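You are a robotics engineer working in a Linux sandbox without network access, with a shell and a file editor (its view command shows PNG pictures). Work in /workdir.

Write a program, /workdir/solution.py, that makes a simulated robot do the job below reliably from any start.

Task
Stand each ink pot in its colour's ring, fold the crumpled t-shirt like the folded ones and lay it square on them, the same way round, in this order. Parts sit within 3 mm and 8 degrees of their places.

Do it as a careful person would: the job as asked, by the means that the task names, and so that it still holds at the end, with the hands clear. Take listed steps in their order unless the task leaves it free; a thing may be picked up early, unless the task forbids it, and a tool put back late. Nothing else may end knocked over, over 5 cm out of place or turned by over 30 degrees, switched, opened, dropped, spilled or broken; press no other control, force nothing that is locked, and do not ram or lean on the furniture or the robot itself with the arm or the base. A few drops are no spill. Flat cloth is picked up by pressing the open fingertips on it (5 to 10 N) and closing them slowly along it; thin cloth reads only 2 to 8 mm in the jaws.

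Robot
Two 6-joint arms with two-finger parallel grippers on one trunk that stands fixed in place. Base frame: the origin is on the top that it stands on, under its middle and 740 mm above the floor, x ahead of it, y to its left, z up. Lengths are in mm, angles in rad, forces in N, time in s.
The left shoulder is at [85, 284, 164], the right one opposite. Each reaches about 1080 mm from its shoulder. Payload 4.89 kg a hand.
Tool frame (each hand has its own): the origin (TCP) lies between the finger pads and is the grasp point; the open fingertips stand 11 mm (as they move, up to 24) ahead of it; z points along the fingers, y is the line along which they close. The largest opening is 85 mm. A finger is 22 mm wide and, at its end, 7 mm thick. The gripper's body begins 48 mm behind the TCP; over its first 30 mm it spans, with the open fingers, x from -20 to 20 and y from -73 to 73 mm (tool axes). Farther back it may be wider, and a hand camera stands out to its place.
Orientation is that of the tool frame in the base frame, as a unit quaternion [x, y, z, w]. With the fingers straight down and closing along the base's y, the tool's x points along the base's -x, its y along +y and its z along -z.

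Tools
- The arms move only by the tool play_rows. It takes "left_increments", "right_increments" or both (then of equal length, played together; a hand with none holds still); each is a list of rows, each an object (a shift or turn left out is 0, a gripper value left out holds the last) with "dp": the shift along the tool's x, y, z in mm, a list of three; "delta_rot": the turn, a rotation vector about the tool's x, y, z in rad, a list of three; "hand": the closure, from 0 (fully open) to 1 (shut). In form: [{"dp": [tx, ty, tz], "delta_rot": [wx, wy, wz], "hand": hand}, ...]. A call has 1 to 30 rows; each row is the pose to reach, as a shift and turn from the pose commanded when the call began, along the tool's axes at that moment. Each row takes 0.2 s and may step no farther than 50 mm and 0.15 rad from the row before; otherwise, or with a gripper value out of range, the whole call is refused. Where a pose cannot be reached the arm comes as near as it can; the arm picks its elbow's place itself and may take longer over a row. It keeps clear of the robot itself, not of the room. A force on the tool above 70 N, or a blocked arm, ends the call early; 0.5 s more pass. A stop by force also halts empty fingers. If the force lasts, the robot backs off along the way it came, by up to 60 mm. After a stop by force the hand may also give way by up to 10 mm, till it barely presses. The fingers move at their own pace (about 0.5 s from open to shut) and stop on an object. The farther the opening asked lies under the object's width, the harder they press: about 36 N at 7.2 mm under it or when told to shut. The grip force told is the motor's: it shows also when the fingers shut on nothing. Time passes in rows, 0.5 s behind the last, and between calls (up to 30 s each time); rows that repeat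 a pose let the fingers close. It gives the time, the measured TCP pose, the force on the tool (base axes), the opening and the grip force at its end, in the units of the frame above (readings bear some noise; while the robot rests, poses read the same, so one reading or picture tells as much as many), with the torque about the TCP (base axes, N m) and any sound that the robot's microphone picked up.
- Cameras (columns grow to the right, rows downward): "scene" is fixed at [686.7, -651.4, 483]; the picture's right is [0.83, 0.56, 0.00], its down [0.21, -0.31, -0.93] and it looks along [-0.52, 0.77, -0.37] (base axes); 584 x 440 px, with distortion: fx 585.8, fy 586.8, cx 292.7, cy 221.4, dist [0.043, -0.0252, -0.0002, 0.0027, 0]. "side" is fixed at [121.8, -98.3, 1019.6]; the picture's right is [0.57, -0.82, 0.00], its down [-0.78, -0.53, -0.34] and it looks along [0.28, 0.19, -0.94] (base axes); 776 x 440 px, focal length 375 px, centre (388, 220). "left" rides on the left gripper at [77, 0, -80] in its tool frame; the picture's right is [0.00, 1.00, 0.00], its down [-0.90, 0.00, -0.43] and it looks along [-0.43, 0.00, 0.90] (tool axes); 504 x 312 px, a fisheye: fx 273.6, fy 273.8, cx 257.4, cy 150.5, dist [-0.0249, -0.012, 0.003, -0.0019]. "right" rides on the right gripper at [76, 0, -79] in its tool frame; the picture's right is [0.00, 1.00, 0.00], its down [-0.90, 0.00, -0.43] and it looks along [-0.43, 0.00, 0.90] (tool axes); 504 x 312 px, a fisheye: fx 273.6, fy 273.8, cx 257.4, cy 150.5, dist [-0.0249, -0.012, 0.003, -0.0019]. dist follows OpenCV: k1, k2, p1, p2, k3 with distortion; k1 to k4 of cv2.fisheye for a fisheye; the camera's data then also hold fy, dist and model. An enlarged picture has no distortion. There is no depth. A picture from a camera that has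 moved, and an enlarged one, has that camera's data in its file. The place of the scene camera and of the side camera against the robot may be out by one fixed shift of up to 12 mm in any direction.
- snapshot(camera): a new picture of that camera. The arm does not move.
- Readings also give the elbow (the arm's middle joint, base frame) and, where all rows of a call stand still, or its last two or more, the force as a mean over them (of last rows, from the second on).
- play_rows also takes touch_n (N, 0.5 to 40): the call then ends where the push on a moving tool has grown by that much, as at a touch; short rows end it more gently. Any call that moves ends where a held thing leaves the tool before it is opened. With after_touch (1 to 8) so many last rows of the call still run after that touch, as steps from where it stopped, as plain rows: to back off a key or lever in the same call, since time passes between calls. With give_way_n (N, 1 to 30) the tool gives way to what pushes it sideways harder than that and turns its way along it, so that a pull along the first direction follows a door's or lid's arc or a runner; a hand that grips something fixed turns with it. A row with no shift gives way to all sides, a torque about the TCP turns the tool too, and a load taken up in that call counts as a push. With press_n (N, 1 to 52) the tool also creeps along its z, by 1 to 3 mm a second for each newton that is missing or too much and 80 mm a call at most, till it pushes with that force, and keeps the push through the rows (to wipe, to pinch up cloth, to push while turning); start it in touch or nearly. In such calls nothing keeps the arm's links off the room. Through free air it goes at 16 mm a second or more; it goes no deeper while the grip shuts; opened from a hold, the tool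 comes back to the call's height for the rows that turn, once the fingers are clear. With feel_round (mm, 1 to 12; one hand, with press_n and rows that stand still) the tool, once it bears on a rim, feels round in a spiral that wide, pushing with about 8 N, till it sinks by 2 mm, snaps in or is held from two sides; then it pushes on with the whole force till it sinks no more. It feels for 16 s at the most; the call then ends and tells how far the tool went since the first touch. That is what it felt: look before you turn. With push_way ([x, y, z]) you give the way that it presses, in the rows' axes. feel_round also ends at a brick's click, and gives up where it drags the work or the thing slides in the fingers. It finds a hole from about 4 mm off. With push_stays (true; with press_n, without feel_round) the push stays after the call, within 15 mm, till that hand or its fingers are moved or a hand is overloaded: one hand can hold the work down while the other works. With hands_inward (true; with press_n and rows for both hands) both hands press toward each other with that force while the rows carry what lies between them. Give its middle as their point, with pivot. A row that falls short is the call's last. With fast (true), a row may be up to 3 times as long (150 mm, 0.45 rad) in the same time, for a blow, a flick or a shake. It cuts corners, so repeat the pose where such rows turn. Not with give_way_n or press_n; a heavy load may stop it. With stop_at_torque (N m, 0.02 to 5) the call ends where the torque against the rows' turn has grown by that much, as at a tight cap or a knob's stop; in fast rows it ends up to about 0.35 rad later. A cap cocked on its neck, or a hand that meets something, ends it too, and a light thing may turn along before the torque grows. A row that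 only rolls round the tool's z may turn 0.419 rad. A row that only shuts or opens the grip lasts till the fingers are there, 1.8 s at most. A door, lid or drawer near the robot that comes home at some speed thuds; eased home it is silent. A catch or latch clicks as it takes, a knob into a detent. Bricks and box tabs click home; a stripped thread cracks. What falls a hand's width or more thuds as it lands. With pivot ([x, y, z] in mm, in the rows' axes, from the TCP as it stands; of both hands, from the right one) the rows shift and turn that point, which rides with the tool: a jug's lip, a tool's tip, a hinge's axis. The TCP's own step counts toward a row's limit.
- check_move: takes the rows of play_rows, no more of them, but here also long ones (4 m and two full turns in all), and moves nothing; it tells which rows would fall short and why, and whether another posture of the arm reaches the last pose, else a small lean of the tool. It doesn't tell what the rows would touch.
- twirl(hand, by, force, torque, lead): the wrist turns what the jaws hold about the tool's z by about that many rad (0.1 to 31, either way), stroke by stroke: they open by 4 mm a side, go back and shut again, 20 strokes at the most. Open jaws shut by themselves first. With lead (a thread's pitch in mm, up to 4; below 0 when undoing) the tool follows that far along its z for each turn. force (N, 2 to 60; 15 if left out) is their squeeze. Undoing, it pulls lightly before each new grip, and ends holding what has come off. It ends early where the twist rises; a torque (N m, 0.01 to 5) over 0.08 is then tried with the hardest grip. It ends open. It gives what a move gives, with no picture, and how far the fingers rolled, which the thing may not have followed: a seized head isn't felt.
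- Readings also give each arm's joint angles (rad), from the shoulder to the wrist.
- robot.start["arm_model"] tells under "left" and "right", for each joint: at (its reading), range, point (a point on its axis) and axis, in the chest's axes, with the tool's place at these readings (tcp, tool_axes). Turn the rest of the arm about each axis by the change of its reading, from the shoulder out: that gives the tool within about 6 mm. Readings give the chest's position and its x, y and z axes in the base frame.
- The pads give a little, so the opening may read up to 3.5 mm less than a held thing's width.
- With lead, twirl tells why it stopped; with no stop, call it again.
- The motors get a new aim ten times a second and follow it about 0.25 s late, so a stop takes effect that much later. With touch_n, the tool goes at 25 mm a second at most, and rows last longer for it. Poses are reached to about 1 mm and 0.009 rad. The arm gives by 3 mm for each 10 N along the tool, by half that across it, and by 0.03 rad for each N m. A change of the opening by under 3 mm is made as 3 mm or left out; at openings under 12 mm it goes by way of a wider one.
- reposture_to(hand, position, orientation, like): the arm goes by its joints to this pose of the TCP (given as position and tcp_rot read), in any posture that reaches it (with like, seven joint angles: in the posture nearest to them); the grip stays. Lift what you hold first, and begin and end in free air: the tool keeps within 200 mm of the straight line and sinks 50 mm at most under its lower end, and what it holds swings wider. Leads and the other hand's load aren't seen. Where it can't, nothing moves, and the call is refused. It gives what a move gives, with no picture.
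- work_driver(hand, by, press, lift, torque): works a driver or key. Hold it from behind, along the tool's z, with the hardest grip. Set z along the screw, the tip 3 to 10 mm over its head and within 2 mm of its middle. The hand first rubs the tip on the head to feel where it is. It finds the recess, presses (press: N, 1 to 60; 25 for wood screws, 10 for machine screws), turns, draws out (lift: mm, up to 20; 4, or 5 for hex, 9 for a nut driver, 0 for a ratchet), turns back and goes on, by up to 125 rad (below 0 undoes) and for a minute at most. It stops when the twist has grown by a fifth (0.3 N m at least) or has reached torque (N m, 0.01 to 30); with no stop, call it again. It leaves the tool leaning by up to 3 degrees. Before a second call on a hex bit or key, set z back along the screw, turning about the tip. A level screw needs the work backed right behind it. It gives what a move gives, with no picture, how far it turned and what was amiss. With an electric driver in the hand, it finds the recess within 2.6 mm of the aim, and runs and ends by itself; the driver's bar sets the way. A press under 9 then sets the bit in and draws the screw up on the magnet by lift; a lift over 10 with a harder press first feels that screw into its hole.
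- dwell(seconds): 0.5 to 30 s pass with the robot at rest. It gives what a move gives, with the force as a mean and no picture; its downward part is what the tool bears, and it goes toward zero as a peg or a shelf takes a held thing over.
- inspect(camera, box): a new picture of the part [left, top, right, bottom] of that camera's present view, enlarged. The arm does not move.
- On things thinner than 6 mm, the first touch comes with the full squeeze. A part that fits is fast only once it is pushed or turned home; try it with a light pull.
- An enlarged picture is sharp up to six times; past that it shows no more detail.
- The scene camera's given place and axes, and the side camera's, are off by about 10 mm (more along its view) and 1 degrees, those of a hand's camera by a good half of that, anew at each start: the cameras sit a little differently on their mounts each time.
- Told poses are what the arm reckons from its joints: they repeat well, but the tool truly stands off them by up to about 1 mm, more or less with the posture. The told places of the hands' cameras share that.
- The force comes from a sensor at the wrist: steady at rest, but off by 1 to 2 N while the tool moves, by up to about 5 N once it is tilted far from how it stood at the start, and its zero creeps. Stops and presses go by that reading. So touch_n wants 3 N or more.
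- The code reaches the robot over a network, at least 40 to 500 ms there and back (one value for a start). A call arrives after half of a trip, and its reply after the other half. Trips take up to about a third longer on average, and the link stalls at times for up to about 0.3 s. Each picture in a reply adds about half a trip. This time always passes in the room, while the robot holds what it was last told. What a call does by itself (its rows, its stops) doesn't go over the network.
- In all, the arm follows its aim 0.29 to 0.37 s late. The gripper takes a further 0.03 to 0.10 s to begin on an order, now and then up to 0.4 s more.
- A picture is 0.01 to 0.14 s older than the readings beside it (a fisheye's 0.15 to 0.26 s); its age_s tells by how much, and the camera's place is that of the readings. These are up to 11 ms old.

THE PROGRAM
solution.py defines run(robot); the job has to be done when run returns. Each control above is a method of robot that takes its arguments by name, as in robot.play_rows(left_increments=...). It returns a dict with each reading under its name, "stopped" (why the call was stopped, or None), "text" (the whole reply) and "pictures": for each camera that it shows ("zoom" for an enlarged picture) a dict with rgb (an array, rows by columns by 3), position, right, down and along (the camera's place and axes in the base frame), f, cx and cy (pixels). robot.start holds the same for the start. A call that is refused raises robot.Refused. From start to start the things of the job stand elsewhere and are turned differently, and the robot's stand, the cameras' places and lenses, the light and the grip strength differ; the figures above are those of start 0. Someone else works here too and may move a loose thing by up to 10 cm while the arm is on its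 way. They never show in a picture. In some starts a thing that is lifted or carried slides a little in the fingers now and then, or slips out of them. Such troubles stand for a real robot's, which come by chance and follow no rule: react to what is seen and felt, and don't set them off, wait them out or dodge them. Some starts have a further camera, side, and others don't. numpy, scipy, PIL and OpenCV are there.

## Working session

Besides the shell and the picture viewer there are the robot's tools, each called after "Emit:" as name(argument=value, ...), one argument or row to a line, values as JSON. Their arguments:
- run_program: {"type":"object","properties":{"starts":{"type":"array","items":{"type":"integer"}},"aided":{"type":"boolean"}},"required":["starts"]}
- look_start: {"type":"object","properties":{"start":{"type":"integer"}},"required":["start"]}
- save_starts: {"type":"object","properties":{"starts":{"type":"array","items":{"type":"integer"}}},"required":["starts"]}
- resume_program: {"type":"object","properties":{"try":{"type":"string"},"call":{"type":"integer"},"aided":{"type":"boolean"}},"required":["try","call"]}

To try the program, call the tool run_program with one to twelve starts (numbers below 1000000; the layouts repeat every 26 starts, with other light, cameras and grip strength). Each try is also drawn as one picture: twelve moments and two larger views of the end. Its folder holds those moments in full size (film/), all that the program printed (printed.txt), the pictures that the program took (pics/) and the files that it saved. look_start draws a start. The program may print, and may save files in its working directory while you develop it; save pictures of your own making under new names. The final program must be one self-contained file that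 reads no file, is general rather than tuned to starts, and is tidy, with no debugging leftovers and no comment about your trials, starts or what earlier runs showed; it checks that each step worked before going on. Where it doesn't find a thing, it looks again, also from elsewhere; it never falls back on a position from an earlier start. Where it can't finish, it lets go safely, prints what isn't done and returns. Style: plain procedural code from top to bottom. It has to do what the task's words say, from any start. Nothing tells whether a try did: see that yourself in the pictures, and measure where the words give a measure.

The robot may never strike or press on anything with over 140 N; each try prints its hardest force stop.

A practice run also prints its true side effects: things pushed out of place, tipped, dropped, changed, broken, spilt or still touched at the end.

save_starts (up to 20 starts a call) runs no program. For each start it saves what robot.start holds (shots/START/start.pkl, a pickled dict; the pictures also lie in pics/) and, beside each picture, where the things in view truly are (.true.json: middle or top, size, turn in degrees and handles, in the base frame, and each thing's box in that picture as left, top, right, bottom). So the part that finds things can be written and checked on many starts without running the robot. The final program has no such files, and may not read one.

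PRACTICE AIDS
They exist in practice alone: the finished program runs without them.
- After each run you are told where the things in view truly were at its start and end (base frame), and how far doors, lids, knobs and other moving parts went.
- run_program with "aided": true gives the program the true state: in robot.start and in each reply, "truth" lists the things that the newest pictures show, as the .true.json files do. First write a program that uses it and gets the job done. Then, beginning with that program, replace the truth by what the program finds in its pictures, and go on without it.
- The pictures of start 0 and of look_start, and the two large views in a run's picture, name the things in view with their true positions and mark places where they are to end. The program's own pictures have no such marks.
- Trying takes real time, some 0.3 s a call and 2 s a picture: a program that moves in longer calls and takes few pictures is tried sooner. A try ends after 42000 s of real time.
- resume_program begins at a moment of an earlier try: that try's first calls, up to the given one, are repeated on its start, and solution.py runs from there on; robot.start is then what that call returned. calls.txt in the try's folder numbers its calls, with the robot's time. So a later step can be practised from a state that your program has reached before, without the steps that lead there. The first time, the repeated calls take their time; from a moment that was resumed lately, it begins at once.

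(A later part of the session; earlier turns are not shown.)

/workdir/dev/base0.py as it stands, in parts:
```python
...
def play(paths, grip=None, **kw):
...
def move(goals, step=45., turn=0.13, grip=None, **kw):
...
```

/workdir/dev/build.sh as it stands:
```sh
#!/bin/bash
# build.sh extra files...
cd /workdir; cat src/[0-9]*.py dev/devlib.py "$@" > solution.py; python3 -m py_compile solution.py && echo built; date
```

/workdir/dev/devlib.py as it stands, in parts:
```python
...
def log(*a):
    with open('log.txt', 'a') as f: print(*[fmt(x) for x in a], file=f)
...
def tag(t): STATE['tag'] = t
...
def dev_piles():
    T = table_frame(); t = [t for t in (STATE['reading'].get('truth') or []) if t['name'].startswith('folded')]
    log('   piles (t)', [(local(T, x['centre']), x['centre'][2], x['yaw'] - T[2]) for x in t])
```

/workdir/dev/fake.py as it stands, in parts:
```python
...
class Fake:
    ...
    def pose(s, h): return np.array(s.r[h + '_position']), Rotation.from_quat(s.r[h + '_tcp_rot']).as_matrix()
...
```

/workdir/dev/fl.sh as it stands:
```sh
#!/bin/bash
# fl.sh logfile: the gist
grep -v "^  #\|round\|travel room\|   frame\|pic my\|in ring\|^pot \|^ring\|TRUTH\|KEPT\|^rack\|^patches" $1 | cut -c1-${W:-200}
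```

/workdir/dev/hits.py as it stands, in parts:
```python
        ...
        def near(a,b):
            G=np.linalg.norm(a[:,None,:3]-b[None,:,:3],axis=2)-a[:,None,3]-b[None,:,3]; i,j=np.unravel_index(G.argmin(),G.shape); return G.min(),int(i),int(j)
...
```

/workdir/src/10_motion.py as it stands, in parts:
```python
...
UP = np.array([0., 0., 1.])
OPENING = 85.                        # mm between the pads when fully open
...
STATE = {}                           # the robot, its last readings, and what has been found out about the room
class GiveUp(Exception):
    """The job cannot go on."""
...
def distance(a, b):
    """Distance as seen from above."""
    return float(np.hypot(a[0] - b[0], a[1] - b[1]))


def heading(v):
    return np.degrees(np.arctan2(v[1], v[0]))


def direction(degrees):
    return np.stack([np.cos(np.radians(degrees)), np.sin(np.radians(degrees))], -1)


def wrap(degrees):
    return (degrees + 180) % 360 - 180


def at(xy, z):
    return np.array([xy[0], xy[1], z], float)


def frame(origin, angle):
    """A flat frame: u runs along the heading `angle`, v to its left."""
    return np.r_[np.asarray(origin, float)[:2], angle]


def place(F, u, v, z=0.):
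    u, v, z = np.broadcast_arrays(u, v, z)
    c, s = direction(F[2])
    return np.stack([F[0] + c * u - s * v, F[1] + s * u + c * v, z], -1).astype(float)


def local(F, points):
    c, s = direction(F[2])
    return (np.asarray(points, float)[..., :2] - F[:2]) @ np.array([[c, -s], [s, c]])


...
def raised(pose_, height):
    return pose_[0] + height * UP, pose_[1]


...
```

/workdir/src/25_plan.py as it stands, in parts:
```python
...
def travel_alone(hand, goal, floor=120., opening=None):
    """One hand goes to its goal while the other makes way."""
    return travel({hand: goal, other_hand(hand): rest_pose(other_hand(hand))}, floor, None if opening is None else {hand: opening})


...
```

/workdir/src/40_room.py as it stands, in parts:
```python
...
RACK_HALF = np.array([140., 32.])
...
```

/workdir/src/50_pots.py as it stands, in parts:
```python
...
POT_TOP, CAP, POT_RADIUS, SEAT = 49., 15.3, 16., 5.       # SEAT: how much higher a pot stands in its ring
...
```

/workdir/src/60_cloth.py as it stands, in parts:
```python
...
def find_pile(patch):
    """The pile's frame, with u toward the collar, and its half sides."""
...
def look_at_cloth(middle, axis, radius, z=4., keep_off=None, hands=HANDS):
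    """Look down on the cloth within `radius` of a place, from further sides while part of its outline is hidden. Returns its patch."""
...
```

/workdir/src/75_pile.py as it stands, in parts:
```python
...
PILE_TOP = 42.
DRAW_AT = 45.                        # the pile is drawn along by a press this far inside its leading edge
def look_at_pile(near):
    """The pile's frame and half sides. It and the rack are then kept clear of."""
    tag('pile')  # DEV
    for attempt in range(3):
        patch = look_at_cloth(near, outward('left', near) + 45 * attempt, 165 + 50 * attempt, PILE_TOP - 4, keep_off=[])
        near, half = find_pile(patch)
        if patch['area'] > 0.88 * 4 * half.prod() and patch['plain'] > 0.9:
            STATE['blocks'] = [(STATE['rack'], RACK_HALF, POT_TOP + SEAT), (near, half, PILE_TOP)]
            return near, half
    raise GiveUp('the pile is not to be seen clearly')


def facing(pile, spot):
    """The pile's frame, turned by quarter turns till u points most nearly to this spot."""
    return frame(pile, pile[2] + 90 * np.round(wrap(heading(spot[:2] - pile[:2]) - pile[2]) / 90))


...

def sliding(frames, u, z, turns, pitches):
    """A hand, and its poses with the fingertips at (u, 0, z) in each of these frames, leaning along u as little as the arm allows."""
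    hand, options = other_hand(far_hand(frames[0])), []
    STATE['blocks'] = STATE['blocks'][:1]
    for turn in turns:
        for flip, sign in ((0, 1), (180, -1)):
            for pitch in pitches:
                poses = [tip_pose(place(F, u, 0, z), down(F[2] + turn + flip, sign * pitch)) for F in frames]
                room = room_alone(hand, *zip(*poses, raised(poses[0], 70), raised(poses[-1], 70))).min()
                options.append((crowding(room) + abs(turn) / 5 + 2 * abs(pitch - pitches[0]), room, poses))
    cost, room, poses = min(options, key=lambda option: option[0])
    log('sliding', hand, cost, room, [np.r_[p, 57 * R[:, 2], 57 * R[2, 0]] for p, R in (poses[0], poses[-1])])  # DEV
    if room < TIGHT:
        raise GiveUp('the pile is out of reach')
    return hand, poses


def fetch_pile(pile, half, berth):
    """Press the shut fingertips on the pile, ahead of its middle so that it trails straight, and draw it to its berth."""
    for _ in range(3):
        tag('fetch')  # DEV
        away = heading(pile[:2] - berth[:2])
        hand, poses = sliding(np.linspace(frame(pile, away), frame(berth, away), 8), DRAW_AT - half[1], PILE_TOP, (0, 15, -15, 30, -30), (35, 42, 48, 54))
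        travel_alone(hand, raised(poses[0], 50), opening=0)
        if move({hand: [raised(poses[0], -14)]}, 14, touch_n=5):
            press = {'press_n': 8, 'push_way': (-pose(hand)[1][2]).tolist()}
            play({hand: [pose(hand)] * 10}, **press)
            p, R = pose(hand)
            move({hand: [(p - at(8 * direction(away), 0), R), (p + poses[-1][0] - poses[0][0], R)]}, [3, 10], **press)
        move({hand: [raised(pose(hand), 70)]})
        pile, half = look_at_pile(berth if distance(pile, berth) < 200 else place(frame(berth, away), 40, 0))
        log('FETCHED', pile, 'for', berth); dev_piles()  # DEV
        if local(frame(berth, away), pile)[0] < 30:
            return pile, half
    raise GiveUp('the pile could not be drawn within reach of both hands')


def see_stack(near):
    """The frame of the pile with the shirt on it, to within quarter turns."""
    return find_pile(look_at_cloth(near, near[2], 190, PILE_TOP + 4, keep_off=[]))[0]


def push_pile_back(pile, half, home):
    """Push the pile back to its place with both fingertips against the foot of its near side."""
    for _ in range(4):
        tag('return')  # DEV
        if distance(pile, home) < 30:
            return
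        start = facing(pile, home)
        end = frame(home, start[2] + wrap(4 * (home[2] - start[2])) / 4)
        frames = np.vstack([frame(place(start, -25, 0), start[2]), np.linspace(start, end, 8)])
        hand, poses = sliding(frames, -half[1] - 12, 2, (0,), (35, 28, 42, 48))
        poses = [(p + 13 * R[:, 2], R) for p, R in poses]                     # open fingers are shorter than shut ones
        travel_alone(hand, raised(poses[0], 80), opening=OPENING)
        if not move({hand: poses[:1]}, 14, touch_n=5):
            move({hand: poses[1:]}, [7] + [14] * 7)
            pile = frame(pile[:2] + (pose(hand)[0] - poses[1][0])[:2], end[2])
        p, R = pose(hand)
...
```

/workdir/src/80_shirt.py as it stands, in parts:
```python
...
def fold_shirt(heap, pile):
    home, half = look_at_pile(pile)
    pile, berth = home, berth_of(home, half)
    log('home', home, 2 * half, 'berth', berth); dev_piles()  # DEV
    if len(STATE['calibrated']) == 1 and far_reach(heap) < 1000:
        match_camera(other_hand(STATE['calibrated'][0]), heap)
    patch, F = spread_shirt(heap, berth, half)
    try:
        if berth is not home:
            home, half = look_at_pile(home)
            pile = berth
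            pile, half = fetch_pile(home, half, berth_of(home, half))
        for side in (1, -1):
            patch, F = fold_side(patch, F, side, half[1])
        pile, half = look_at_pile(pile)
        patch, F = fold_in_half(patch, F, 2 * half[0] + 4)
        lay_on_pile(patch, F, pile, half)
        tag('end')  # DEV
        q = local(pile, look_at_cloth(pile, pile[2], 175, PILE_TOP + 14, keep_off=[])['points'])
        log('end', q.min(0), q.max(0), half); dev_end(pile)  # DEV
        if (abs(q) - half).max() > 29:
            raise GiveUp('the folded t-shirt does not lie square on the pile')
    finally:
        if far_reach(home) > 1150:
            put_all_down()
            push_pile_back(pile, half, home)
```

```bash
cd /workdir; python3 - <<'EOF'
p='src/75_pile.py'; s=open(p).read()
s=s.replace("""            STATE['blocks'] = [(STATE['rack'], RACK_HALF, POT_TOP + SEAT), (near, half, PILE_TOP)]
""","""            STATE['pile'], STATE['blocks'] = near, [(STATE['rack'], RACK_HALF, POT_TOP + SEAT), (near, half, PILE_TOP)]
""")
s=s.replace('''def sliding(''','''def stroke(start, end):
    """Frames along the first of as many equal strokes as it takes to get from one frame to the other."""
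    return np.linspace(start, start + (end - start) / np.ceil(distance(start, end) / 340), 6)


def sliding(''')
a=s.index("def fetch_pile")
s=s[:a]+'''def fetch_pile(pile, half, berth):
    """Press the shut fingertips on the pile, ahead of its middle so that it trails straight, and draw it to its berth."""
    for _ in range(5):
        tag('fetch')  # DEV
        away = heading(pile[:2] - berth[:2])
        frames = stroke(frame(pile, away), frame(berth, away))
        hand, poses = sliding(frames, DRAW_AT - half[1], PILE_TOP, (0, 15, -15, 30, -30), (35, 42, 48, 54))
        travel_alone(hand, raised(poses[0], 50), opening=0)
        if move({hand: [raised(poses[0], -14)]}, 14, touch_n=5):
            press = {'press_n': 8, 'push_way': (-pose(hand)[1][2]).tolist()}
            play({hand: [pose(hand)] * 10}, **press)
            p, R = pose(hand)
            move({hand: [(p - at(8 * direction(away), 0), R), (p + poses[-1][0] - poses[0][0], R)]}, [3, 12], **press)
            pile = frame(pile[:2] + (pose(hand)[0] - p)[:2], pile[2])
        move({hand: [raised(pose(hand), 70)]})
        pile, half = look_at_pile(pile)
        log('FETCHED', pile, 'for', berth); dev_piles()  # DEV
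        if local(frame(berth, away), pile)[0] < 30:
            return pile, half
    raise GiveUp('the pile could not be drawn within reach of both hands')


def see_stack(near):
    """The frame of the pile with the shirt on it, to within quarter turns."""
    pile, half = find_pile(look_at_cloth(near, near[2], 190, PILE_TOP + 4, keep_off=[]))
    if half[0] > 160:
        raise GiveUp('the pile is not to be seen clearly, and may not be back in its place')
    return pile


def push_pile_back(pile, half, home):
    """Push the pile back to its place with both fingertips against the foot of its near side."""
    for _ in range(5):
        tag('return')  # DEV
        if distance(pile, home) < 25:
            return
        start = facing(pile, home)
        frames = stroke(start, frame(home, start[2] + wrap(4 * (home[2] - start[2])) / 4))
        hand, poses = sliding(np.vstack([frame(place(start, -25, 0), start[2]), frames]), -half[1] - 12, 2, (0,), (35, 28, 42, 48))
        poses = [(p + 13 * R[:, 2], R) for p, R in poses]                     # open fingers are shorter than shut ones
        travel_alone(hand, raised(poses[0], 80), opening=OPENING)
        if not move({hand: poses[:1]}, 14, touch_n=5):
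            move({hand: poses[1:]}, [7] + [14] * 5)
            pile = frame(pile[:2] + (pose(hand)[0] - poses[1][0])[:2], frames[-1, 2])
        p, R = pose(hand)
        back = p - at(20 * direction(frames[-1, 2]), 0)
        move({hand: [(back + 3 * UP, R), (back + 90 * UP, R)]}, 25)
        pile = see_stack(pile)
        log('RETURNED', pile, 'for', home); dev_piles()  # DEV
    if distance(pile, home) > 45:
        raise GiveUp('the pile could not be pushed back to its place')
'''
open(p,'w').write(s)
p='src/80_shirt.py'; s=open(p).read()
s=s.replace("""            pile = berth
""","").replace("push_pile_back(pile, half, home)","push_pile_back(STATE['pile'], half, home)")
open(p,'w').write(s)
EOF
sed -n '/^def fold_shirt/,$p' src/80_shirt.py; dev/build.sh; export OMP_NUM_THREADS=1; time python3 dev/fake.py 2 | tail -3; W=200 dev/fl.sh /tmp/fake_start2/log.txt | tail -48
```

```text
def fold_shirt(heap, pile):
    home, half = look_at_pile(pile)
    pile, berth = home, berth_of(home, half)
    log('home', home, 2 * half, 'berth', berth); dev_piles()  # DEV
    if len(STATE['calibrated']) == 1 and far_reach(heap) < 1000:
        match_camera(other_hand(STATE['calibrated'][0]), heap)
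    patch, F = spread_shirt(heap, berth, half)
    try:
        if berth is not home:
            home, half = look_at_pile(home)
            pile, half = fetch_pile(home, half, berth_of(home, half))
        for side in (1, -1):
            patch, F = fold_side(patch, F, side, half[1])
        pile, half = look_at_pile(pile)
        patch, F = fold_in_half(patch, F, 2 * half[0] + 4)
        lay_on_pile(patch, F, pile, half)
        tag('end')  # DEV
        q = local(pile, look_at_cloth(pile, pile[2], 175, PILE_TOP + 14, keep_off=[])['points'])
        log('end', q.min(0), q.max(0), half); dev_end(pile)  # DEV
        if (abs(q) - half).max() > 29:
            raise GiveUp('the folded t-shirt does not lie square on the pile')
    finally:
        if far_reach(home) > 1150:
            put_all_down()
            push_pile_back(STATE['pile'], half, home)
built
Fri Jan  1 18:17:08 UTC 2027
   LOW 2 call 166 7 return
Done: the ink pots stand in their rings, and the t-shirt lies folded on the pile.
2 pile [363. 629.] time 339.5 stage 6 cpu 104
frame [352.9, -180.9, -70.0] hem -429.0 tips [[-0.1, 53.3], [0.1, -53.6]] edges [[-143.1, 145.9], [-194.2, 194.5], [-156.4, 156.3], [-153.7, 153.8], [-151.2, 151.5]]
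   flat? hem -429.0 edges [[-151.3, -152.0, -153.3, -153.7, -154.4, -155.3, -156.1], [151.4, 152.1, 153.1, 153.8, 154.4, 155.1, 156.1]] printed 0.0
look left 35.4 [396.8, 100.0]
pile [1081.6, 780.4, 136.0] [221.2, 184.1] scoops [8.3, 0.0] votes x10 26.7
sliding left 6.7 30.4 [[1035.7, 742.8, 68.0, 31.4, 9.0, -46.7, -32.7], [848.2, 548.6, 68.0, 31.4, 9.0, -46.7, -32.7]]
look left 15.8 [395.9, 100.0]
pile [898.7, 591.8, 136.0] [221.5, 183.5] scoops [9.3, -0.5] votes x10 28.4
FETCHED [898.7, 591.8, 136.0] for [706.5, 392.0, 136.0]
   piles (t) []
sliding left 0.0 40.7 [[856.8, 548.2, 68.0, 22.7, 23.6, -46.7, -32.7], [664.5, 348.4, 68.0, 22.7, 23.6, -46.7, -32.7]]
look left 0.0 [395.4, 100.0]
pile [712.0, 397.7, 136.0] [220.7, 183.5] scoops [8.4, 0.7] votes x10 25.5
FETCHED [712.0, 397.7, 136.0] for [706.5, 392.0, 136.0]
   piles (t) []
holds [[-409.2, 150.9], [-110.0, 196.4]]
plan 91.0 {'left': [[345, 243, 27, -7, 18], [251, 210, 41, -33, 6]], 'right': [[487, -15, 24, 0, 0], [323, -75, 42, 0, 0]]}
   moved? 0.0 of 4896.0
look right 14.9 [1065.4, 100.0]
frame [351.4, -181.6, -71.6] hem -429.4 tips [[-1.0, 52.3], [1.0, -54.8]] edges [[-151.1, 91.3], [-196.4, 89.6], [-160.5, 87.6], [-160.1, 84.7], [-159.3, 82.7]]
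holds [[-406.4, 160.2], [-110.0, 198.4]]
plan 605.6 {'left': [[101, 156, 25, -40, 5], [224, 203, 42, -40, -10]], 'right': [[139, -128, 27, 6, -18], [310, -75, 44, 3, -9]]}
      why left 11 {'wall2': [9, 0, [101.0, 156.0, 25.0]]}
   moved? 0.0 of 2655.0
look right 15.0 [777.5, 100.0]
frame [353.5, -180.5, -69.9] hem -428.6 tips [[-0.3, 53.7], [0.3, -50.9]] edges [[-90.8, 91.8], [-90.3, 91.9], [-90.8, 91.4], [-91.4, 91.4], [-91.5, 91.2]]
look left 0.0 [396.0, 100.0]
pile [712.1, 397.7, 136.1] [220.8, 183.7] scoops [8.3, 0.1] votes x10 26.3
frame [354.0, -180.4, -69.9] hem -428.8 tips [[0.0, 52.5], [-0.0, -52.4]] edges [[-92.4, 90.2], [-91.6, 90.6], [-91.6, 90.8], [-91.4, 91.3], [-91.1, 91.7]]
juts 0.1 [75.7, -75.3]
plan 522.6 {'left': [[300, 232, 23, -40, 0], [437, -126, 48, -42, -29]], 'right': [[149, 183, 25, -18, -7], [281, -189, 54, -9, -3]]}
      why left 17 {'wall2': [15, 16, [437.0, -126.0, 48.0]]}
   moved? 0.0 of 3971.2
look right 14.2 [374.1, 100.0]
packet [-215.9, -90.3] [-1.1, 89.0]
plan 186.5 {'left': [[366, 41, 28, -31, -26], [851, 364, 98, 0, 0]], 'right': [[217, -19, 27, 0, 0], [745, 254, 100, 14, 14]]}
   moved? 0.0 of 10662.8
look left 2.8 [380.4, 100.0]
end [-107.4, -90.2] [108.3, 90.4] [110.4, 91.9]
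sliding left 63.9 17.9 [[614.8, 296.8, 28.4, 18.6, 19.3, -50.3, 26.8], [816.9, 506.2, 28.4, 18.6, 19.3, -50.3, 26.8]]
look left 8.3 [403.4, 100.0]
pile [904.9, 598.6, 136.0] [223.0, 185.9] scoops [9.4, 0.0] votes x10 11.7
RETURNED [904.9, 598.6, 136.0] for [1081.6, 780.4, 136.0]
   piles (t) []
sliding left 0.0 52.9 [[805.8, 496.0, 28.0, 22.7, 23.5, -46.7, -32.7], [999.9, 695.8, 28.0, 22.7, 23.5, -46.7, -32.7]]
look left 29.9 [408.1, 100.0]
pile [1092.5, 789.7, 136.1] [222.9, 187.8] scoops [8.3, 0.2] votes x10 10.1
RETURNED [1092.5, 789.7, 136.1] for [1081.6, 780.4, 136.0]
   piles (t) []
real	1m44.728s
user	1m38.525s
sys	0m1.420s
```

Emit:
run_program(
  starts=[313,314,327,333,324,328],
  aided=true,
)

```text
start 313: the program ran to its end; ended at 426 s after 158 calls; force stops 0; side effects: none; picture: runs/049_start313/film.png
truly, at the start (base frame, mm): red ink pot middle [381.0, 58.0, 25.0], turned 75.0 degrees; orange ink pot middle [442.0, -134.0, 25.0], turned -171.0 degrees; green ink pot middle [552.0, 36.0, 25.0], turned 86.0 degrees; teal ink pot middle [452.0, 34.0, 25.0], turned 47.0 degrees; black ink pot middle [499.0, -10.0, 25.0], turned 166.0 degrees; crumpled cream t-shirt middle [588.0, 244.0, 21.0], its own corners (two of the hem, then the upper outer ends) [[618.0, 215.0, 3.0], [639.0, 226.0, 2.0], [631.0, 330.0, 1.0], [629.0, 113.0, 2.0]], the middle of its top edge [561.0, 202.0, 1.0], 29% lying open; ink pot rack middle [284.0, -37.0, 10.0], turned 45.0 degrees
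truly, at the end (base frame, mm): red ink pot middle [363.0, -113.0, 30.0], turned 137.0 degrees; orange ink pot middle [324.0, -74.0, 30.0], turned -135.0 degrees; green ink pot middle [287.0, -37.0, 30.0], turned 141.0 degrees; teal ink pot middle [249.0, 1.0, 30.0], turned 92.0 degrees; black ink pot middle [211.0, 40.0, 30.0], turned -138.0 degrees; crumpled cream t-shirt middle [848.0, 527.0, 58.0], its own corners (two of the hem, then the upper outer ends) [[743.0, 556.0, 46.0], [838.0, 655.0, 48.0], [886.0, 567.0, 52.0], [819.0, 501.0, 59.0]], the middle of its top edge [768.0, 606.0, 43.0], 27% lying open; folded cream t-shirt middle [837.0, 536.0, 31.0], turned 47.0 degrees; folded cream t-shirt middle [826.0, 540.0, 10.0], turned 44.0 degrees
Done: the ink pots stand in their rings, and the t-shirt lies folded on the pile.

start 314: the program ran to its end; ended at 348 s after 118 calls; force stops 0; side effects: none; picture: runs/049_start314/film.png
truly, at the start (base frame, mm): red ink pot middle [513.0, 487.0, 25.0], turned -143.0 degrees; orange ink pot middle [636.0, 421.0, 25.0], turned -142.0 degrees; green ink pot middle [739.0, 296.0, 25.0], turned -90.0 degrees; teal ink pot middle [631.0, 298.0, 25.0], turned 145.0 degrees; black ink pot middle [663.0, 354.0, 25.0], turned -59.0 degrees; crumpled cream t-shirt middle [760.0, 542.0, 21.0], its own corners (two of the hem, then the upper outer ends) [[762.0, 501.0, 2.0], [786.0, 494.0, 2.0], [850.0, 576.0, 1.0], [701.0, 419.0, 2.0]], the middle of its top edge [712.0, 530.0, 1.0], 28% lying open; ink pot rack middle [532.0, 211.0, 10.0], turned 45.0 degrees
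truly, at the end (base frame, mm): red ink pot middle [608.0, 135.0, 30.0], turned -159.0 degrees; orange ink pot middle [570.0, 172.0, 30.0], turned 153.0 degrees; green ink pot middle [532.0, 211.0, 30.0], turned -96.0 degrees; teal ink pot middle [494.0, 249.0, 30.0], turned 80.0 degrees; black ink pot middle [456.0, 287.0, 30.0], turned -44.0 degrees; crumpled cream t-shirt middle [278.0, 50.0, 7.0], its own corners (two of the hem, then the upper outer ends) [[67.0, 181.0, 3.0], [305.0, 261.0, 3.0], [463.0, 44.0, 1.0], [157.0, -99.0, 1.0]], the middle of its top edge [363.0, -120.0, 2.0], 82% lying open; ink pot rack middle [532.0, 211.0, 10.0], turned 45.0 degrees
Stopped: the arms have no room to get where they have to. Not done: fold the t-shirt and lay it on the pile.

start 327: the program ran to its end; ended at 480 s after 176 calls; force stops 0; side effects: none; picture: runs/049_start327/film.png
truly, at the start (base frame, mm): red ink pot middle [504.0, 471.0, 25.0], turned -7.0 degrees; orange ink pot middle [604.0, 472.0, 25.0], turned -100.0 degrees; green ink pot middle [657.0, 407.0, 25.0], turned 85.0 degrees; teal ink pot middle [660.0, 270.0, 25.0], turned -87.0 degrees; black ink pot middle [720.0, 369.0, 25.0], turned 139.0 degrees; crumpled cream t-shirt middle [811.0, 475.0, 21.0], its own corners (two of the hem, then the upper outer ends) [[835.0, 441.0, 3.0], [858.0, 447.0, 2.0], [870.0, 551.0, 1.0], [826.0, 339.0, 2.0]], the middle of its top edge [777.0, 440.0, 1.0], 28% lying open; ink pot rack middle [532.0, 211.0, 10.0], turned 45.0 degrees
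truly, at the end (base frame, mm): red ink pot middle [609.0, 134.0, 30.0], turned -21.0 degrees; orange ink pot middle [569.0, 173.0, 30.0], turned -115.0 degrees; green ink pot middle [531.0, 210.0, 30.0], turned 71.0 degrees; teal ink pot middle [493.0, 249.0, 30.0], turned -92.0 degrees; black ink pot middle [455.0, 286.0, 30.0], turned 54.0 degrees; crumpled cream t-shirt middle [1079.0, 767.0, 58.0], its own corners (two of the hem, then the upper outer ends) [[943.0, 758.0, 17.0], [1039.0, 866.0, 57.0], [1104.0, 826.0, 52.0], [1044.0, 715.0, 57.0]], the middle of its top edge [1008.0, 830.0, 60.0], 28% lying open; folded cream t-shirt middle [1072.0, 774.0, 31.0], turned 49.0 degrees; folded cream t-shirt middle [1055.0, 776.0, 10.0], turned 48.0 degrees
Done: the ink pots stand in their rings, and the t-shirt lies folded on the pile.

start 333: the program ran to its end; ended at 487 s after 189 calls; force stops 0; side effects: none; picture: runs/049_start333/film.png
truly, at the start (base frame, mm): red ink pot middle [568.0, 284.0, 25.0], turned 45.0 degrees; orange ink pot middle [586.0, 383.0, 25.0], turned 100.0 degrees; green ink pot middle [639.0, 235.0, 25.0], turned 178.0 degrees; teal ink pot middle [634.0, 339.0, 25.0], turned 75.0 degrees; black ink pot middle [427.0, 444.0, 25.0], turned -154.0 degrees; crumpled cream t-shirt middle [759.0, 536.0, 21.0], its own corners (two of the hem, then the upper outer ends) [[783.0, 501.0, 2.0], [806.0, 508.0, 2.0], [819.0, 611.0, 1.0], [773.0, 399.0, 2.0]], the middle of its top edge [725.0, 501.0, 1.0], 28% lying open; ink pot rack middle [532.0, 211.0, 10.0], turned 45.0 degrees
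truly, at the end (base frame, mm): red ink pot middle [609.0, 134.0, 30.0], turned 0.0 degrees; orange ink pot middle [570.0, 172.0, 30.0], turned 92.0 degrees; green ink pot middle [531.0, 211.0, 30.0], turned 173.0 degrees; teal ink pot middle [494.0, 248.0, 30.0], turned 71.0 degrees; black ink pot middle [454.0, 287.0, 30.0], turned -170.0 degrees; crumpled cream t-shirt middle [1078.0, 767.0, 59.0], its own corners (two of the hem, then the upper outer ends) [[962.0, 742.0, 30.0], [1104.0, 826.0, 54.0], [1101.0, 837.0, 55.0], [1023.0, 735.0, 56.0]], the middle of its top edge [986.0, 855.0, 43.0], 30% lying open; folded cream t-shirt middle [1046.0, 776.0, 10.0], turned 48.0 degrees
Done: the ink pots stand in their rings, and the t-shirt lies folded on the pile.

start 324: the program ran to its end; ended at 512 s after 178 calls; force stops 0; side effects: none; picture: runs/049_start324/film.png
truly, at the start (base frame, mm): red ink pot middle [417.0, 394.0, 25.0], turned 148.0 degrees; orange ink pot middle [626.0, 574.0, 25.0], turned 37.0 degrees; green ink pot middle [646.0, 372.0, 25.0], turned -124.0 degrees; teal ink pot middle [667.0, 283.0, 25.0], turned -82.0 degrees; black ink pot middle [796.0, 324.0, 25.0], turned 96.0 degrees; crumpled cream t-shirt middle [820.0, 580.0, 21.0], its own corners (two of the hem, then the upper outer ends) [[836.0, 541.0, 2.0], [860.0, 542.0, 2.0], [896.0, 640.0, 1.0], [802.0, 444.0, 2.0]], the middle of its top edge [779.0, 554.0, 1.0], 28% lying open; ink pot rack middle [567.0, 246.0, 10.0], turned 45.0 degrees
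truly, at the end (base frame, mm): red ink pot middle [645.0, 170.0, 30.0], turned 143.0 degrees; orange ink pot middle [607.0, 209.0, 30.0], turned 12.0 degrees; green ink pot middle [567.0, 247.0, 30.0], turned -129.0 degrees; teal ink pot middle [529.0, 285.0, 30.0], turned -87.0 degrees; black ink pot middle [491.0, 323.0, 30.0], turned 91.0 degrees; crumpled cream t-shirt middle [1117.0, 804.0, 58.0], its own corners (two of the hem, then the upper outer ends) [[1035.0, 824.0, 44.0], [1097.0, 913.0, 51.0], [1148.0, 860.0, 56.0], [1068.0, 793.0, 65.0]], the middle of its top edge [1042.0, 889.0, 43.0], 29% lying open; folded cream t-shirt middle [1106.0, 808.0, 31.0], turned 44.0 degrees; folded cream t-shirt middle [1086.0, 810.0, 10.0], turned 46.0 degrees
Done: the ink pots stand in their rings, and the t-shirt lies folded on the pile.

start 328: the program ran to its end; ended at 432 s after 150 calls; force stops 0; side effects: none; picture: runs/049_start328/film.png
truly, at the start (base frame, mm): red ink pot middle [530.0, 391.0, 25.0], turned -136.0 degrees; orange ink pot middle [658.0, 459.0, 25.0], turned 66.0 degrees; green ink pot middle [712.0, 276.0, 25.0], turned -27.0 degrees; teal ink pot middle [836.0, 324.0, 25.0], turned -120.0 degrees; black ink pot middle [724.0, 412.0, 25.0], turned 71.0 degrees; crumpled cream t-shirt middle [786.0, 598.0, 21.0], its own corners (two of the hem, then the upper outer ends) [[802.0, 560.0, 3.0], [827.0, 561.0, 2.0], [860.0, 660.0, 1.0], [772.0, 462.0, 2.0]], the middle of its top edge [746.0, 571.0, 1.0], 28% lying open; ink pot rack middle [567.0, 246.0, 10.0], turned 45.0 degrees
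truly, at the end (base frame, mm): red ink pot middle [643.0, 171.0, 30.0], turned 129.0 degrees; orange ink pot middle [605.0, 209.0, 30.0], turned 52.0 degrees; green ink pot middle [567.0, 248.0, 30.0], turned -132.0 degrees; teal ink pot middle [528.0, 286.0, 30.0], turned -125.0 degrees; black ink pot middle [492.0, 323.0, 30.0], turned 116.0 degrees; crumpled cream t-shirt middle [320.0, 41.0, 7.0], its own corners (two of the hem, then the upper outer ends) [[84.0, 91.0, 4.0], [207.0, 252.0, 14.0], [410.0, 25.0, 15.0], [270.0, -99.0, 1.0]], the middle of its top edge [477.0, -74.0, 2.0], 71% lying open; folded cream t-shirt middle [1107.0, 808.0, 31.0], turned 46.0 degrees; folded cream t-shirt middle [1090.0, 814.0, 10.0], turned 46.0 degrees
Stopped: the arms have no room to work the t-shirt where it lies. Not done: fold the t-shirt and lay it on the pile.
```

```bash
cd /workdir; cp -r src src_bak_1950; for s in 314 328; do echo == $s; W=230 dev/fl.sh runs/049_start$s/log.txt | tail -42; done
```

```text
== 314
edges [[135.0, 381.8], [-45.0, 421.4]] walls [[180.0, 235.0], [135.0, 381.8]]
edges [[45.0, 1516.0], [135.0, 381.8], [-45.0, 421.4]] walls [[180.0, 235.0], [45.0, 1516.0], [135.0, 381.8]]
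mount left [-3.8, 5.0, 2.5] [3.9, -0.8, 0.7] rms x10 0.5 [5, 5, 4]
mount right [7.4, 5.8, -6.4] [-4.3, -3.8, 0.4] rms x10 0.6 [5, 4, 3]
colours x10 [[9.9, -1.7], [4.3, -9.0], [-5.7, -8.2], [-10.0, 0.1], [0.0, -0.0]] pots {0: [515.3, 488.1], 1: [637.8, 421.6], 2: [742.3, 297.0], 3: [632.1, 297.6], 4: [664.2, 351.9]}
TRY 0 0 [515.3, 488.1]
TRY 2 0 [742.3, 297.0]
TRY 1 0 [637.8, 421.6]
TRY 3 0 [632.1, 297.6]
TRY 4 0 [664.2, 351.9]
look left 35.4 [390.6, 100.0]
pile [1073.4, 778.2, 135.7] [221.6, 190.0] scoops [8.3, -0.7] votes x10 22.1
home [1073.4, 778.2, 135.7] [221.6, 190.0] berth [700.1, 395.1, 135.7]
   piles (t) [[[361.4, 614.1], 31.0, 91.0], [[351.5, 609.9], 10.0, 89.0]]
look left 6.0 [422.2, 100.0]
sleeves [[853.6, 583.2, 226.5], [682.0, 437.4, 17.1]] [1279.1, 1059.3]
plan 0.0 {'left': [[682, 437, 24, 0, 0], [603, 329, 32, 0, 0]], 'right': [[428, -729, 154, 0, 0], [428, -729, 154, 0, 0]]}
   moved? 0.0 of 9020.2
look left 9.0 [576.2, 100.0]
sleeves [[820.1, 623.5, 263.7], [599.4, 319.9, -8.4]] [1291.0, 915.6]
BEST [1747.9, [280.0, 20.0, -70.0]] of 150
BEST [475.9, [310.0, 5.0, -60.0]] of 776
plan 111.3 {'left': [[820, 623, 24, 0, 0], [547, 13, 38, -3, -24]], 'right': [[599, 316, 26, 1, 10], [205, -194, 33, -25, -14]]}
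   moved? 0.0 of 8878.5
look right 14.0 [868.0, 100.0]
plan 243.5 {'left': [[413, 178, 26, -9, -4], [348, 246, 39, -14, 11]], 'right': [[163, 57, 27, -18, -8], [95, 148, 37, -26, 21]]}
   moved? 0.0 of 5775.8
look right 14.9 [1143.1, 100.0]
frame [360.5, -105.1, -62.2] hem -340.8 tips [[-0.6, 62.3], [4.7, -29.4]] edges [[-184.8, 180.6], [-186.4, 188.5], [-161.6, 159.6], [-161.3, 153.3], [-144.3, -144.3]]
   flat? hem -340.8 edges [[-155.0, -157.6, -160.3, -161.7, -163.0, -178.5, -192.6], [159.7, 159.7, 159.1, 159.1, 158.4, 159.1, 177.9]] printed 0.0
plan 468.8 {'left': [[346, 251, 27, -19, 0], [346, 244, 39, -10, 15]], 'right': [[100, 151, 25, -40, -1], [97, 150, 39, -29, 15]]}
   moved? 0.0 of 4675.5
look right 14.9 [1258.7, 100.0]
frame [368.6, -131.5, -64.5] hem -384.8 tips [[-1.6, 53.8], [2.1, -48.8]] edges [[-147.7, 137.6], [-202.7, 197.5], [-165.2, 163.2], [-162.4, 157.7], [-150.1, 133.9]]
   flat? hem -384.8 edges [[-154.3, -158.5, -161.2, -163.4, -164.1, -164.2, -189.7], [157.0, 158.9, 160.2, 161.4, 162.7, 163.9, 179.3]] printed 0.0
plan 654.1 {'left': [[343, 268, 27, -19, -1], [346, 244, 39, -10, 15]], 'right': [[99, 164, 25, -40, -2], [97, 150, 39, -29, 15]]}
      why arms 19.9 0
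      why arms 4.4 8
  TEXT time_s: 344.7 | left_position: [355.1, 280.7, 106.5] | left_tcp_rot: [-0.027, 0.986, 0.002, -0.163] | left_force: [0.2, 0.0, 0.5] | left_torque: [0.0, 0.01, -0.06] | left_width: 34.0 | left_finger_force: 0.2 | left ...  | r
      why left 3 {'wall2': [18, 0, [352.0, 277.0, 140.0]]}
      why arms -3.1 0
GAVE UP the arms have no room to get where they have to
== 328
sleeves [[817.2, 694.2, -81.6], [643.5, 342.3, -14.5]] [1347.1, 960.0]
BEST [2092.3, [340.0, 65.0, -40.0]] of 427
BEST [325.2, [355.0, 20.0, -50.0]] of 1442
plan 141.9 {'left': [[817, 694, 24, 0, 0], [577, 72, 37, 26, -31]], 'right': [[641, 334, 27, 5, 19], [281, -198, 35, -11, -9]]}
   moved? 0.0 of 9292.5
look right 13.1 [903.7, 100.0]
plan 82.6 {'left': [[400, 234, 26, -8, -6], [290, 290, 36, -27, 12]], 'right': [[192, 58, 26, -8, -6], [112, 78, 35, -22, 18]]}
   moved? 765.0 of 7962.8
look right 12.7 [1350.4, 100.0]
frame [483.6, -89.5, -44.0] hem -431.6 tips [[2.1, 50.2], [-1.5, -53.7]] edges [[-131.3, 136.1], [-183.0, 197.9], [-160.6, 167.3], [-153.1, 158.9], [-151.1, 144.0]]
   flat? hem -431.6 edges [[-152.2, -152.8, -152.3, -153.8, -156.5, -159.1, -160.7], [142.7, 146.4, 152.2, 158.1, 161.8, 164.5, 167.1]] printed 0.0
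look left 45.2 [396.5, 100.0]
pile [1107.0, 813.7, 135.4] [220.1, 196.6] scoops [4.8, -0.3] votes x10 17.2
sliding left 29.0 38.5 [[1054.2, 766.7, 66.2, 36.5, 21.4, -38.1, -42.4], [857.6, 567.3, 66.2, 36.5, 21.4, -38.1, -42.4]]
look left 15.8 [370.7, 100.0]
pile [916.3, 617.5, 135.9] [219.5, 181.4] scoops [10.6, -0.8] votes x10 24.1
FETCHED [916.3, 617.5, 135.9] for [713.9, 414.9, 135.4]
   piles (t) [[[363.6, 336.2], 31.0, 92.0], [[353.0, 331.3], 10.0, 89.0]]
sliding left 0.0 38.3 [[874.3, 575.4, 68.0, 23.1, 23.1, -46.7, -32.7], [671.8, 372.8, 68.0, 23.1, 23.1, -46.7, -32.7]]
look left 0.0 [362.0, 100.0]
pile [716.6, 416.7, 136.3] [216.8, 180.7] scoops [10.8, -1.2] votes x10 24.5
FETCHED [716.6, 416.7, 136.3] for [713.9, 414.9, 135.4]
   piles (t) [[[362.2, 50.6], 31.0, 92.0], [[352.3, 46.3], 10.0, 89.0]]
holds [[-413.8, 142.0], [-110.0, 198.2]]
plan 115.0 {'left': [[284, 281, 27, -22, 21], [224, 222, 41, -39, -2]], 'right': [[532, 119, 24, 0, 0], [407, -11, 42, 0, 0]]}
   moved? 0.0 of 4754.2
look right 13.0 [1072.3, 100.0]
frame [486.4, -83.9, -45.2] hem -438.9 tips [[0.3, 52.5], [-0.3, -50.8]] edges [[-142.8, 88.4], [-188.6, 90.3], [-164.6, 90.0], [-158.6, 88.5], [-160.0, 78.7]]
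holds [[-411.1, 161.0], [-110.0, 192.9]]
plan 961.2 {'left': [[109, 104, 25, -40, 0], [207, 204, 40, -47, -15]], 'right': [[282, -132, 24, 0, 0], [403, -12, 42, 0, 0]]}
      why left 13 {'wall1': [0, 0, [109.0, 104.0, 25.0]]}
sliding left 63.9 17.9 [[620.8, 316.5, 28.4, 18.5, 19.3, -50.3, 26.8], [832.6, 533.7, 28.4, 18.6, 19.2, -50.3, 26.8]]
look left 8.2 [350.3, 100.0]
pile [913.8, 613.5, 135.0] [214.3, 177.1] scoops [10.6, -1.1] votes x10 23.8
RETURNED [913.8, 613.5, 135.0] for [1107.0, 813.7, 135.4]
   piles (t) [[[362.9, 331.3], 31.0, 91.0], [[351.5, 329.9], 10.0, 88.0]]
sliding left 0.0 35.1 [[814.1, 513.7, 28.0, 23.1, 23.1, -46.7, -32.7], [1025.5, 731.0, 28.0, 23.0, 23.3, -46.7, -32.7]]
look left 30.0 [375.8, 100.0]
pile [1099.9, 805.5, 137.1] [220.4, 186.4] scoops [6.8, -0.7] votes x10 20.6
RETURNED [1099.9, 805.5, 137.1] for [1107.0, 813.7, 135.4]
   piles (t) [[[361.4, 604.2], 31.0, 91.0], [[345.2, 596.5], 10.0, 91.0]]
GAVE UP the arms have no room to work the t-shirt where it lies
```

```bash
cd /workdir; for s in 313 327 333 324; do echo == $s; grep -E "^ *(end|FETCHED|RETURNED|piles|packet|home)| (end|FETCHED|RETURNED|piles|packet|home) " runs/049_start$s/log.txt | grep -v call | cut -c1-200; ls runs/049_start$s/my | tail -12 | tr '\n' ' '; done
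```

```text
== 313
home [842.9, 531.9, 135.7] [212.6, 175.8] berth [706.6, 392.4, 135.7]
   piles (t) [[[362.2, 613.4], 31.0, 91.0], [[351.5, 609.9], 10.0, 89.0]]
FETCHED [704.8, 395.8, 135.0] for [703.9, 396.1, 136.8]
   piles (t) [[[368.5, 426.0], 31.0, 91.0], [[357.9, 421.1], 10.0, 89.0]]
packet [-229.5, -94.8] [-5.7, 95.8]
end [-111.4, -102.5] [114.6, 89.4] [109.2, 91.2]
RETURNED [841.7, 544.1, 135.0] for [833.9, 534.7, 136.8]
   piles (t) [[[362.9, 619.8], 31.0, 92.0], [[352.3, 614.8], 10.0, 89.0]]
043_half.png 044_half.pkl 044_half.png 044_half_o.jpg 045_packet.pkl 045_packet.png 046_end.pkl 046_end.png 046_end_o.jpg 047_return.pkl 047_return.png 047_return_o.jpg == 327
home [1072.4, 777.8, 136.0] [220.1, 185.4] berth [700.5, 393.2, 136.0]
   piles (t) [[[361.4, 614.1], 31.0, 91.0], [[351.5, 609.9], 10.0, 89.0]]
FETCHED [897.0, 589.9, 136.7] for [703.7, 395.3, 136.2]
   piles (t) [[[366.4, 351.8], 31.0, 92.0], [[355.8, 346.8], 10.0, 89.0]]
FETCHED [706.9, 398.3, 138.3] for [703.7, 395.3, 136.2]
   piles (t) [[[367.8, 80.3], 31.0, 92.0], [[357.9, 74.6], 10.0, 89.0]]
packet [-211.1, -88.9] [25.2, 95.0]
end [-113.7, -102.4] [109.0, 105.4] [108.1, 89.6]
RETURNED [884.0, 578.7, 132.0] for [1070.4, 778.0, 136.2]
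   piles (t) [[[362.9, 344.0], 31.0, 92.0], [[352.3, 339.1], 10.0, 89.0]]
RETURNED [1069.8, 769.4, 135.5] for [1070.4, 778.0, 136.2]
   piles (t) [[[360.7, 604.9], 31.0, 94.0], [[347.3, 594.3], 10.0, 93.0]]
046_half_o.jpg 047_packet.pkl 047_packet.png 048_end.pkl 048_end.png 048_end_o.jpg 049_return.pkl 049_return.png 049_return_o.jpg 050_return.pkl 050_return.png 050_return_o.jpg == 333
home [1073.2, 776.6, 136.1] [221.7, 188.3] berth [705.9, 394.6, 136.1]
   piles (t) [[[362.2, 614.8], 31.0, 91.0], [[352.3, 610.6], 10.0, 89.0]]
FETCHED [893.9, 587.7, 136.0] for [705.4, 393.2, 136.3]
   piles (t) [[[367.8, 351.8], 31.0, 91.0], [[357.9, 347.6], 10.0, 89.0]]
FETCHED [710.0, 394.8, 136.3] for [705.4, 393.2, 136.3]
   piles (t) [[[371.3, 82.4], 31.0, 91.0], [[361.4, 78.1], 10.0, 89.0]]
packet [-253.3, -98.4] [-16.6, 90.8]
end [-129.0, -100.7] [117.8, 98.4] [109.6, 90.0]
RETURNED [894.2, 586.4, 137.3] for [1071.9, 776.1, 136.3]
   piles (t) []
RETURNED [1073.2, 771.6, 138.0] for [1071.9, 776.1, 136.3]
   piles (t) [[[340.9, 588.0], 10.0, 93.0]]
048_half_o.jpg 049_packet.pkl 049_packet.png 050_end.pkl 050_end.png 050_end_o.jpg 051_return.pkl 051_return.png 051_return_o.jpg 052_return.pkl 052_return.png 052_return_o.jpg == 324
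home [1107.1, 814.2, 135.8] [221.6, 194.9] berth [716.9, 412.6, 135.8]
   piles (t) [[[362.2, 614.8], 31.0, 91.0], [[352.3, 610.6], 10.0, 89.0]]
FETCHED [916.6, 616.4, 135.0] for [713.0, 414.8, 135.4]
   piles (t) [[[362.9, 336.9], 31.0, 91.0], [[353.0, 332.7], 10.0, 89.0]]
FETCHED [717.0, 416.1, 136.3] for [713.0, 414.8, 135.4]
   piles (t) [[[361.4, 51.3], 31.0, 92.0], [[351.5, 47.0], 10.0, 89.0]]
packet [-227.2, -95.4] [0.5, 103.6]
end [-115.7, -108.6] [114.2, 104.3] [109.5, 90.1]
RETURNED [915.2, 617.7, 135.0] for [1106.0, 813.7, 135.4]
   piles (t) [[[358.6, 332.7], 31.0, 91.0]]
RETURNED [1111.3, 811.1, 137.5] for [1106.0, 813.7, 135.4]
   piles (t) [[[360.7, 603.5], 31.0, 89.0], [[345.2, 590.8], 10.0, 91.0]]
046_half_o.jpg 047_packet.pkl 047_packet.png 048_end.pkl 048_end.png 048_end_o.jpg 049_return.pkl 049_return.png 049_return_o.jpg 050_return.pkl 050_return.png 050_return_o.jpg 
```

```bash
cd /workdir; cat dev/mont.py | head -30; python3 - <<'EOF'
from PIL import Image
import glob
rows=[]
for s in (313,327,333,324):
    d=f'runs/049_start{s}/my/'
    f=[sorted(glob.glob(d+'*_half.png'))[-1],sorted(glob.glob(d+'*_end.png'))[-1],sorted(glob.glob(d+'*_return.png'))[-1]]
    rows.append([Image.open(x).convert('RGB') for x in f])
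W,H=520,360
im=Image.new('RGB',(3*W,4*H))
for i,r in enumerate(rows):
    for j,x in enumerate(r):
        x.thumbnail((W,H)); im.paste(x,(j*W,i*H))
im.save('view/a.png')
EOF
```

```text
import pickle,sys,numpy as np,cv2
def mont(imgs,cols,path,labels=None):
    h=max(i.shape[0] for i in imgs); w=max(i.shape[1] for i in imgs)
    rows=(len(imgs)+cols-1)//cols
    M=np.zeros((rows*h,cols*w,3),np.uint8)
    for k,i in enumerate(imgs):
        i=np.ascontiguousarray(i).copy()
        if i.ndim==2: i=np.dstack([i]*3)
        if labels: 
            cv2.putText(i,str(labels[k]),(5,20),0,0.6,(0,0,0),3);cv2.putText(i,str(labels[k]),(5,20),0,0.6,(255,255,0),1)
        M[k//cols*h:k//cols*h+i.shape[0],k%cols*w:k%cols*w+i.shape[1]]=i
    cv2.imwrite(path,M[:,:,::-1])
```

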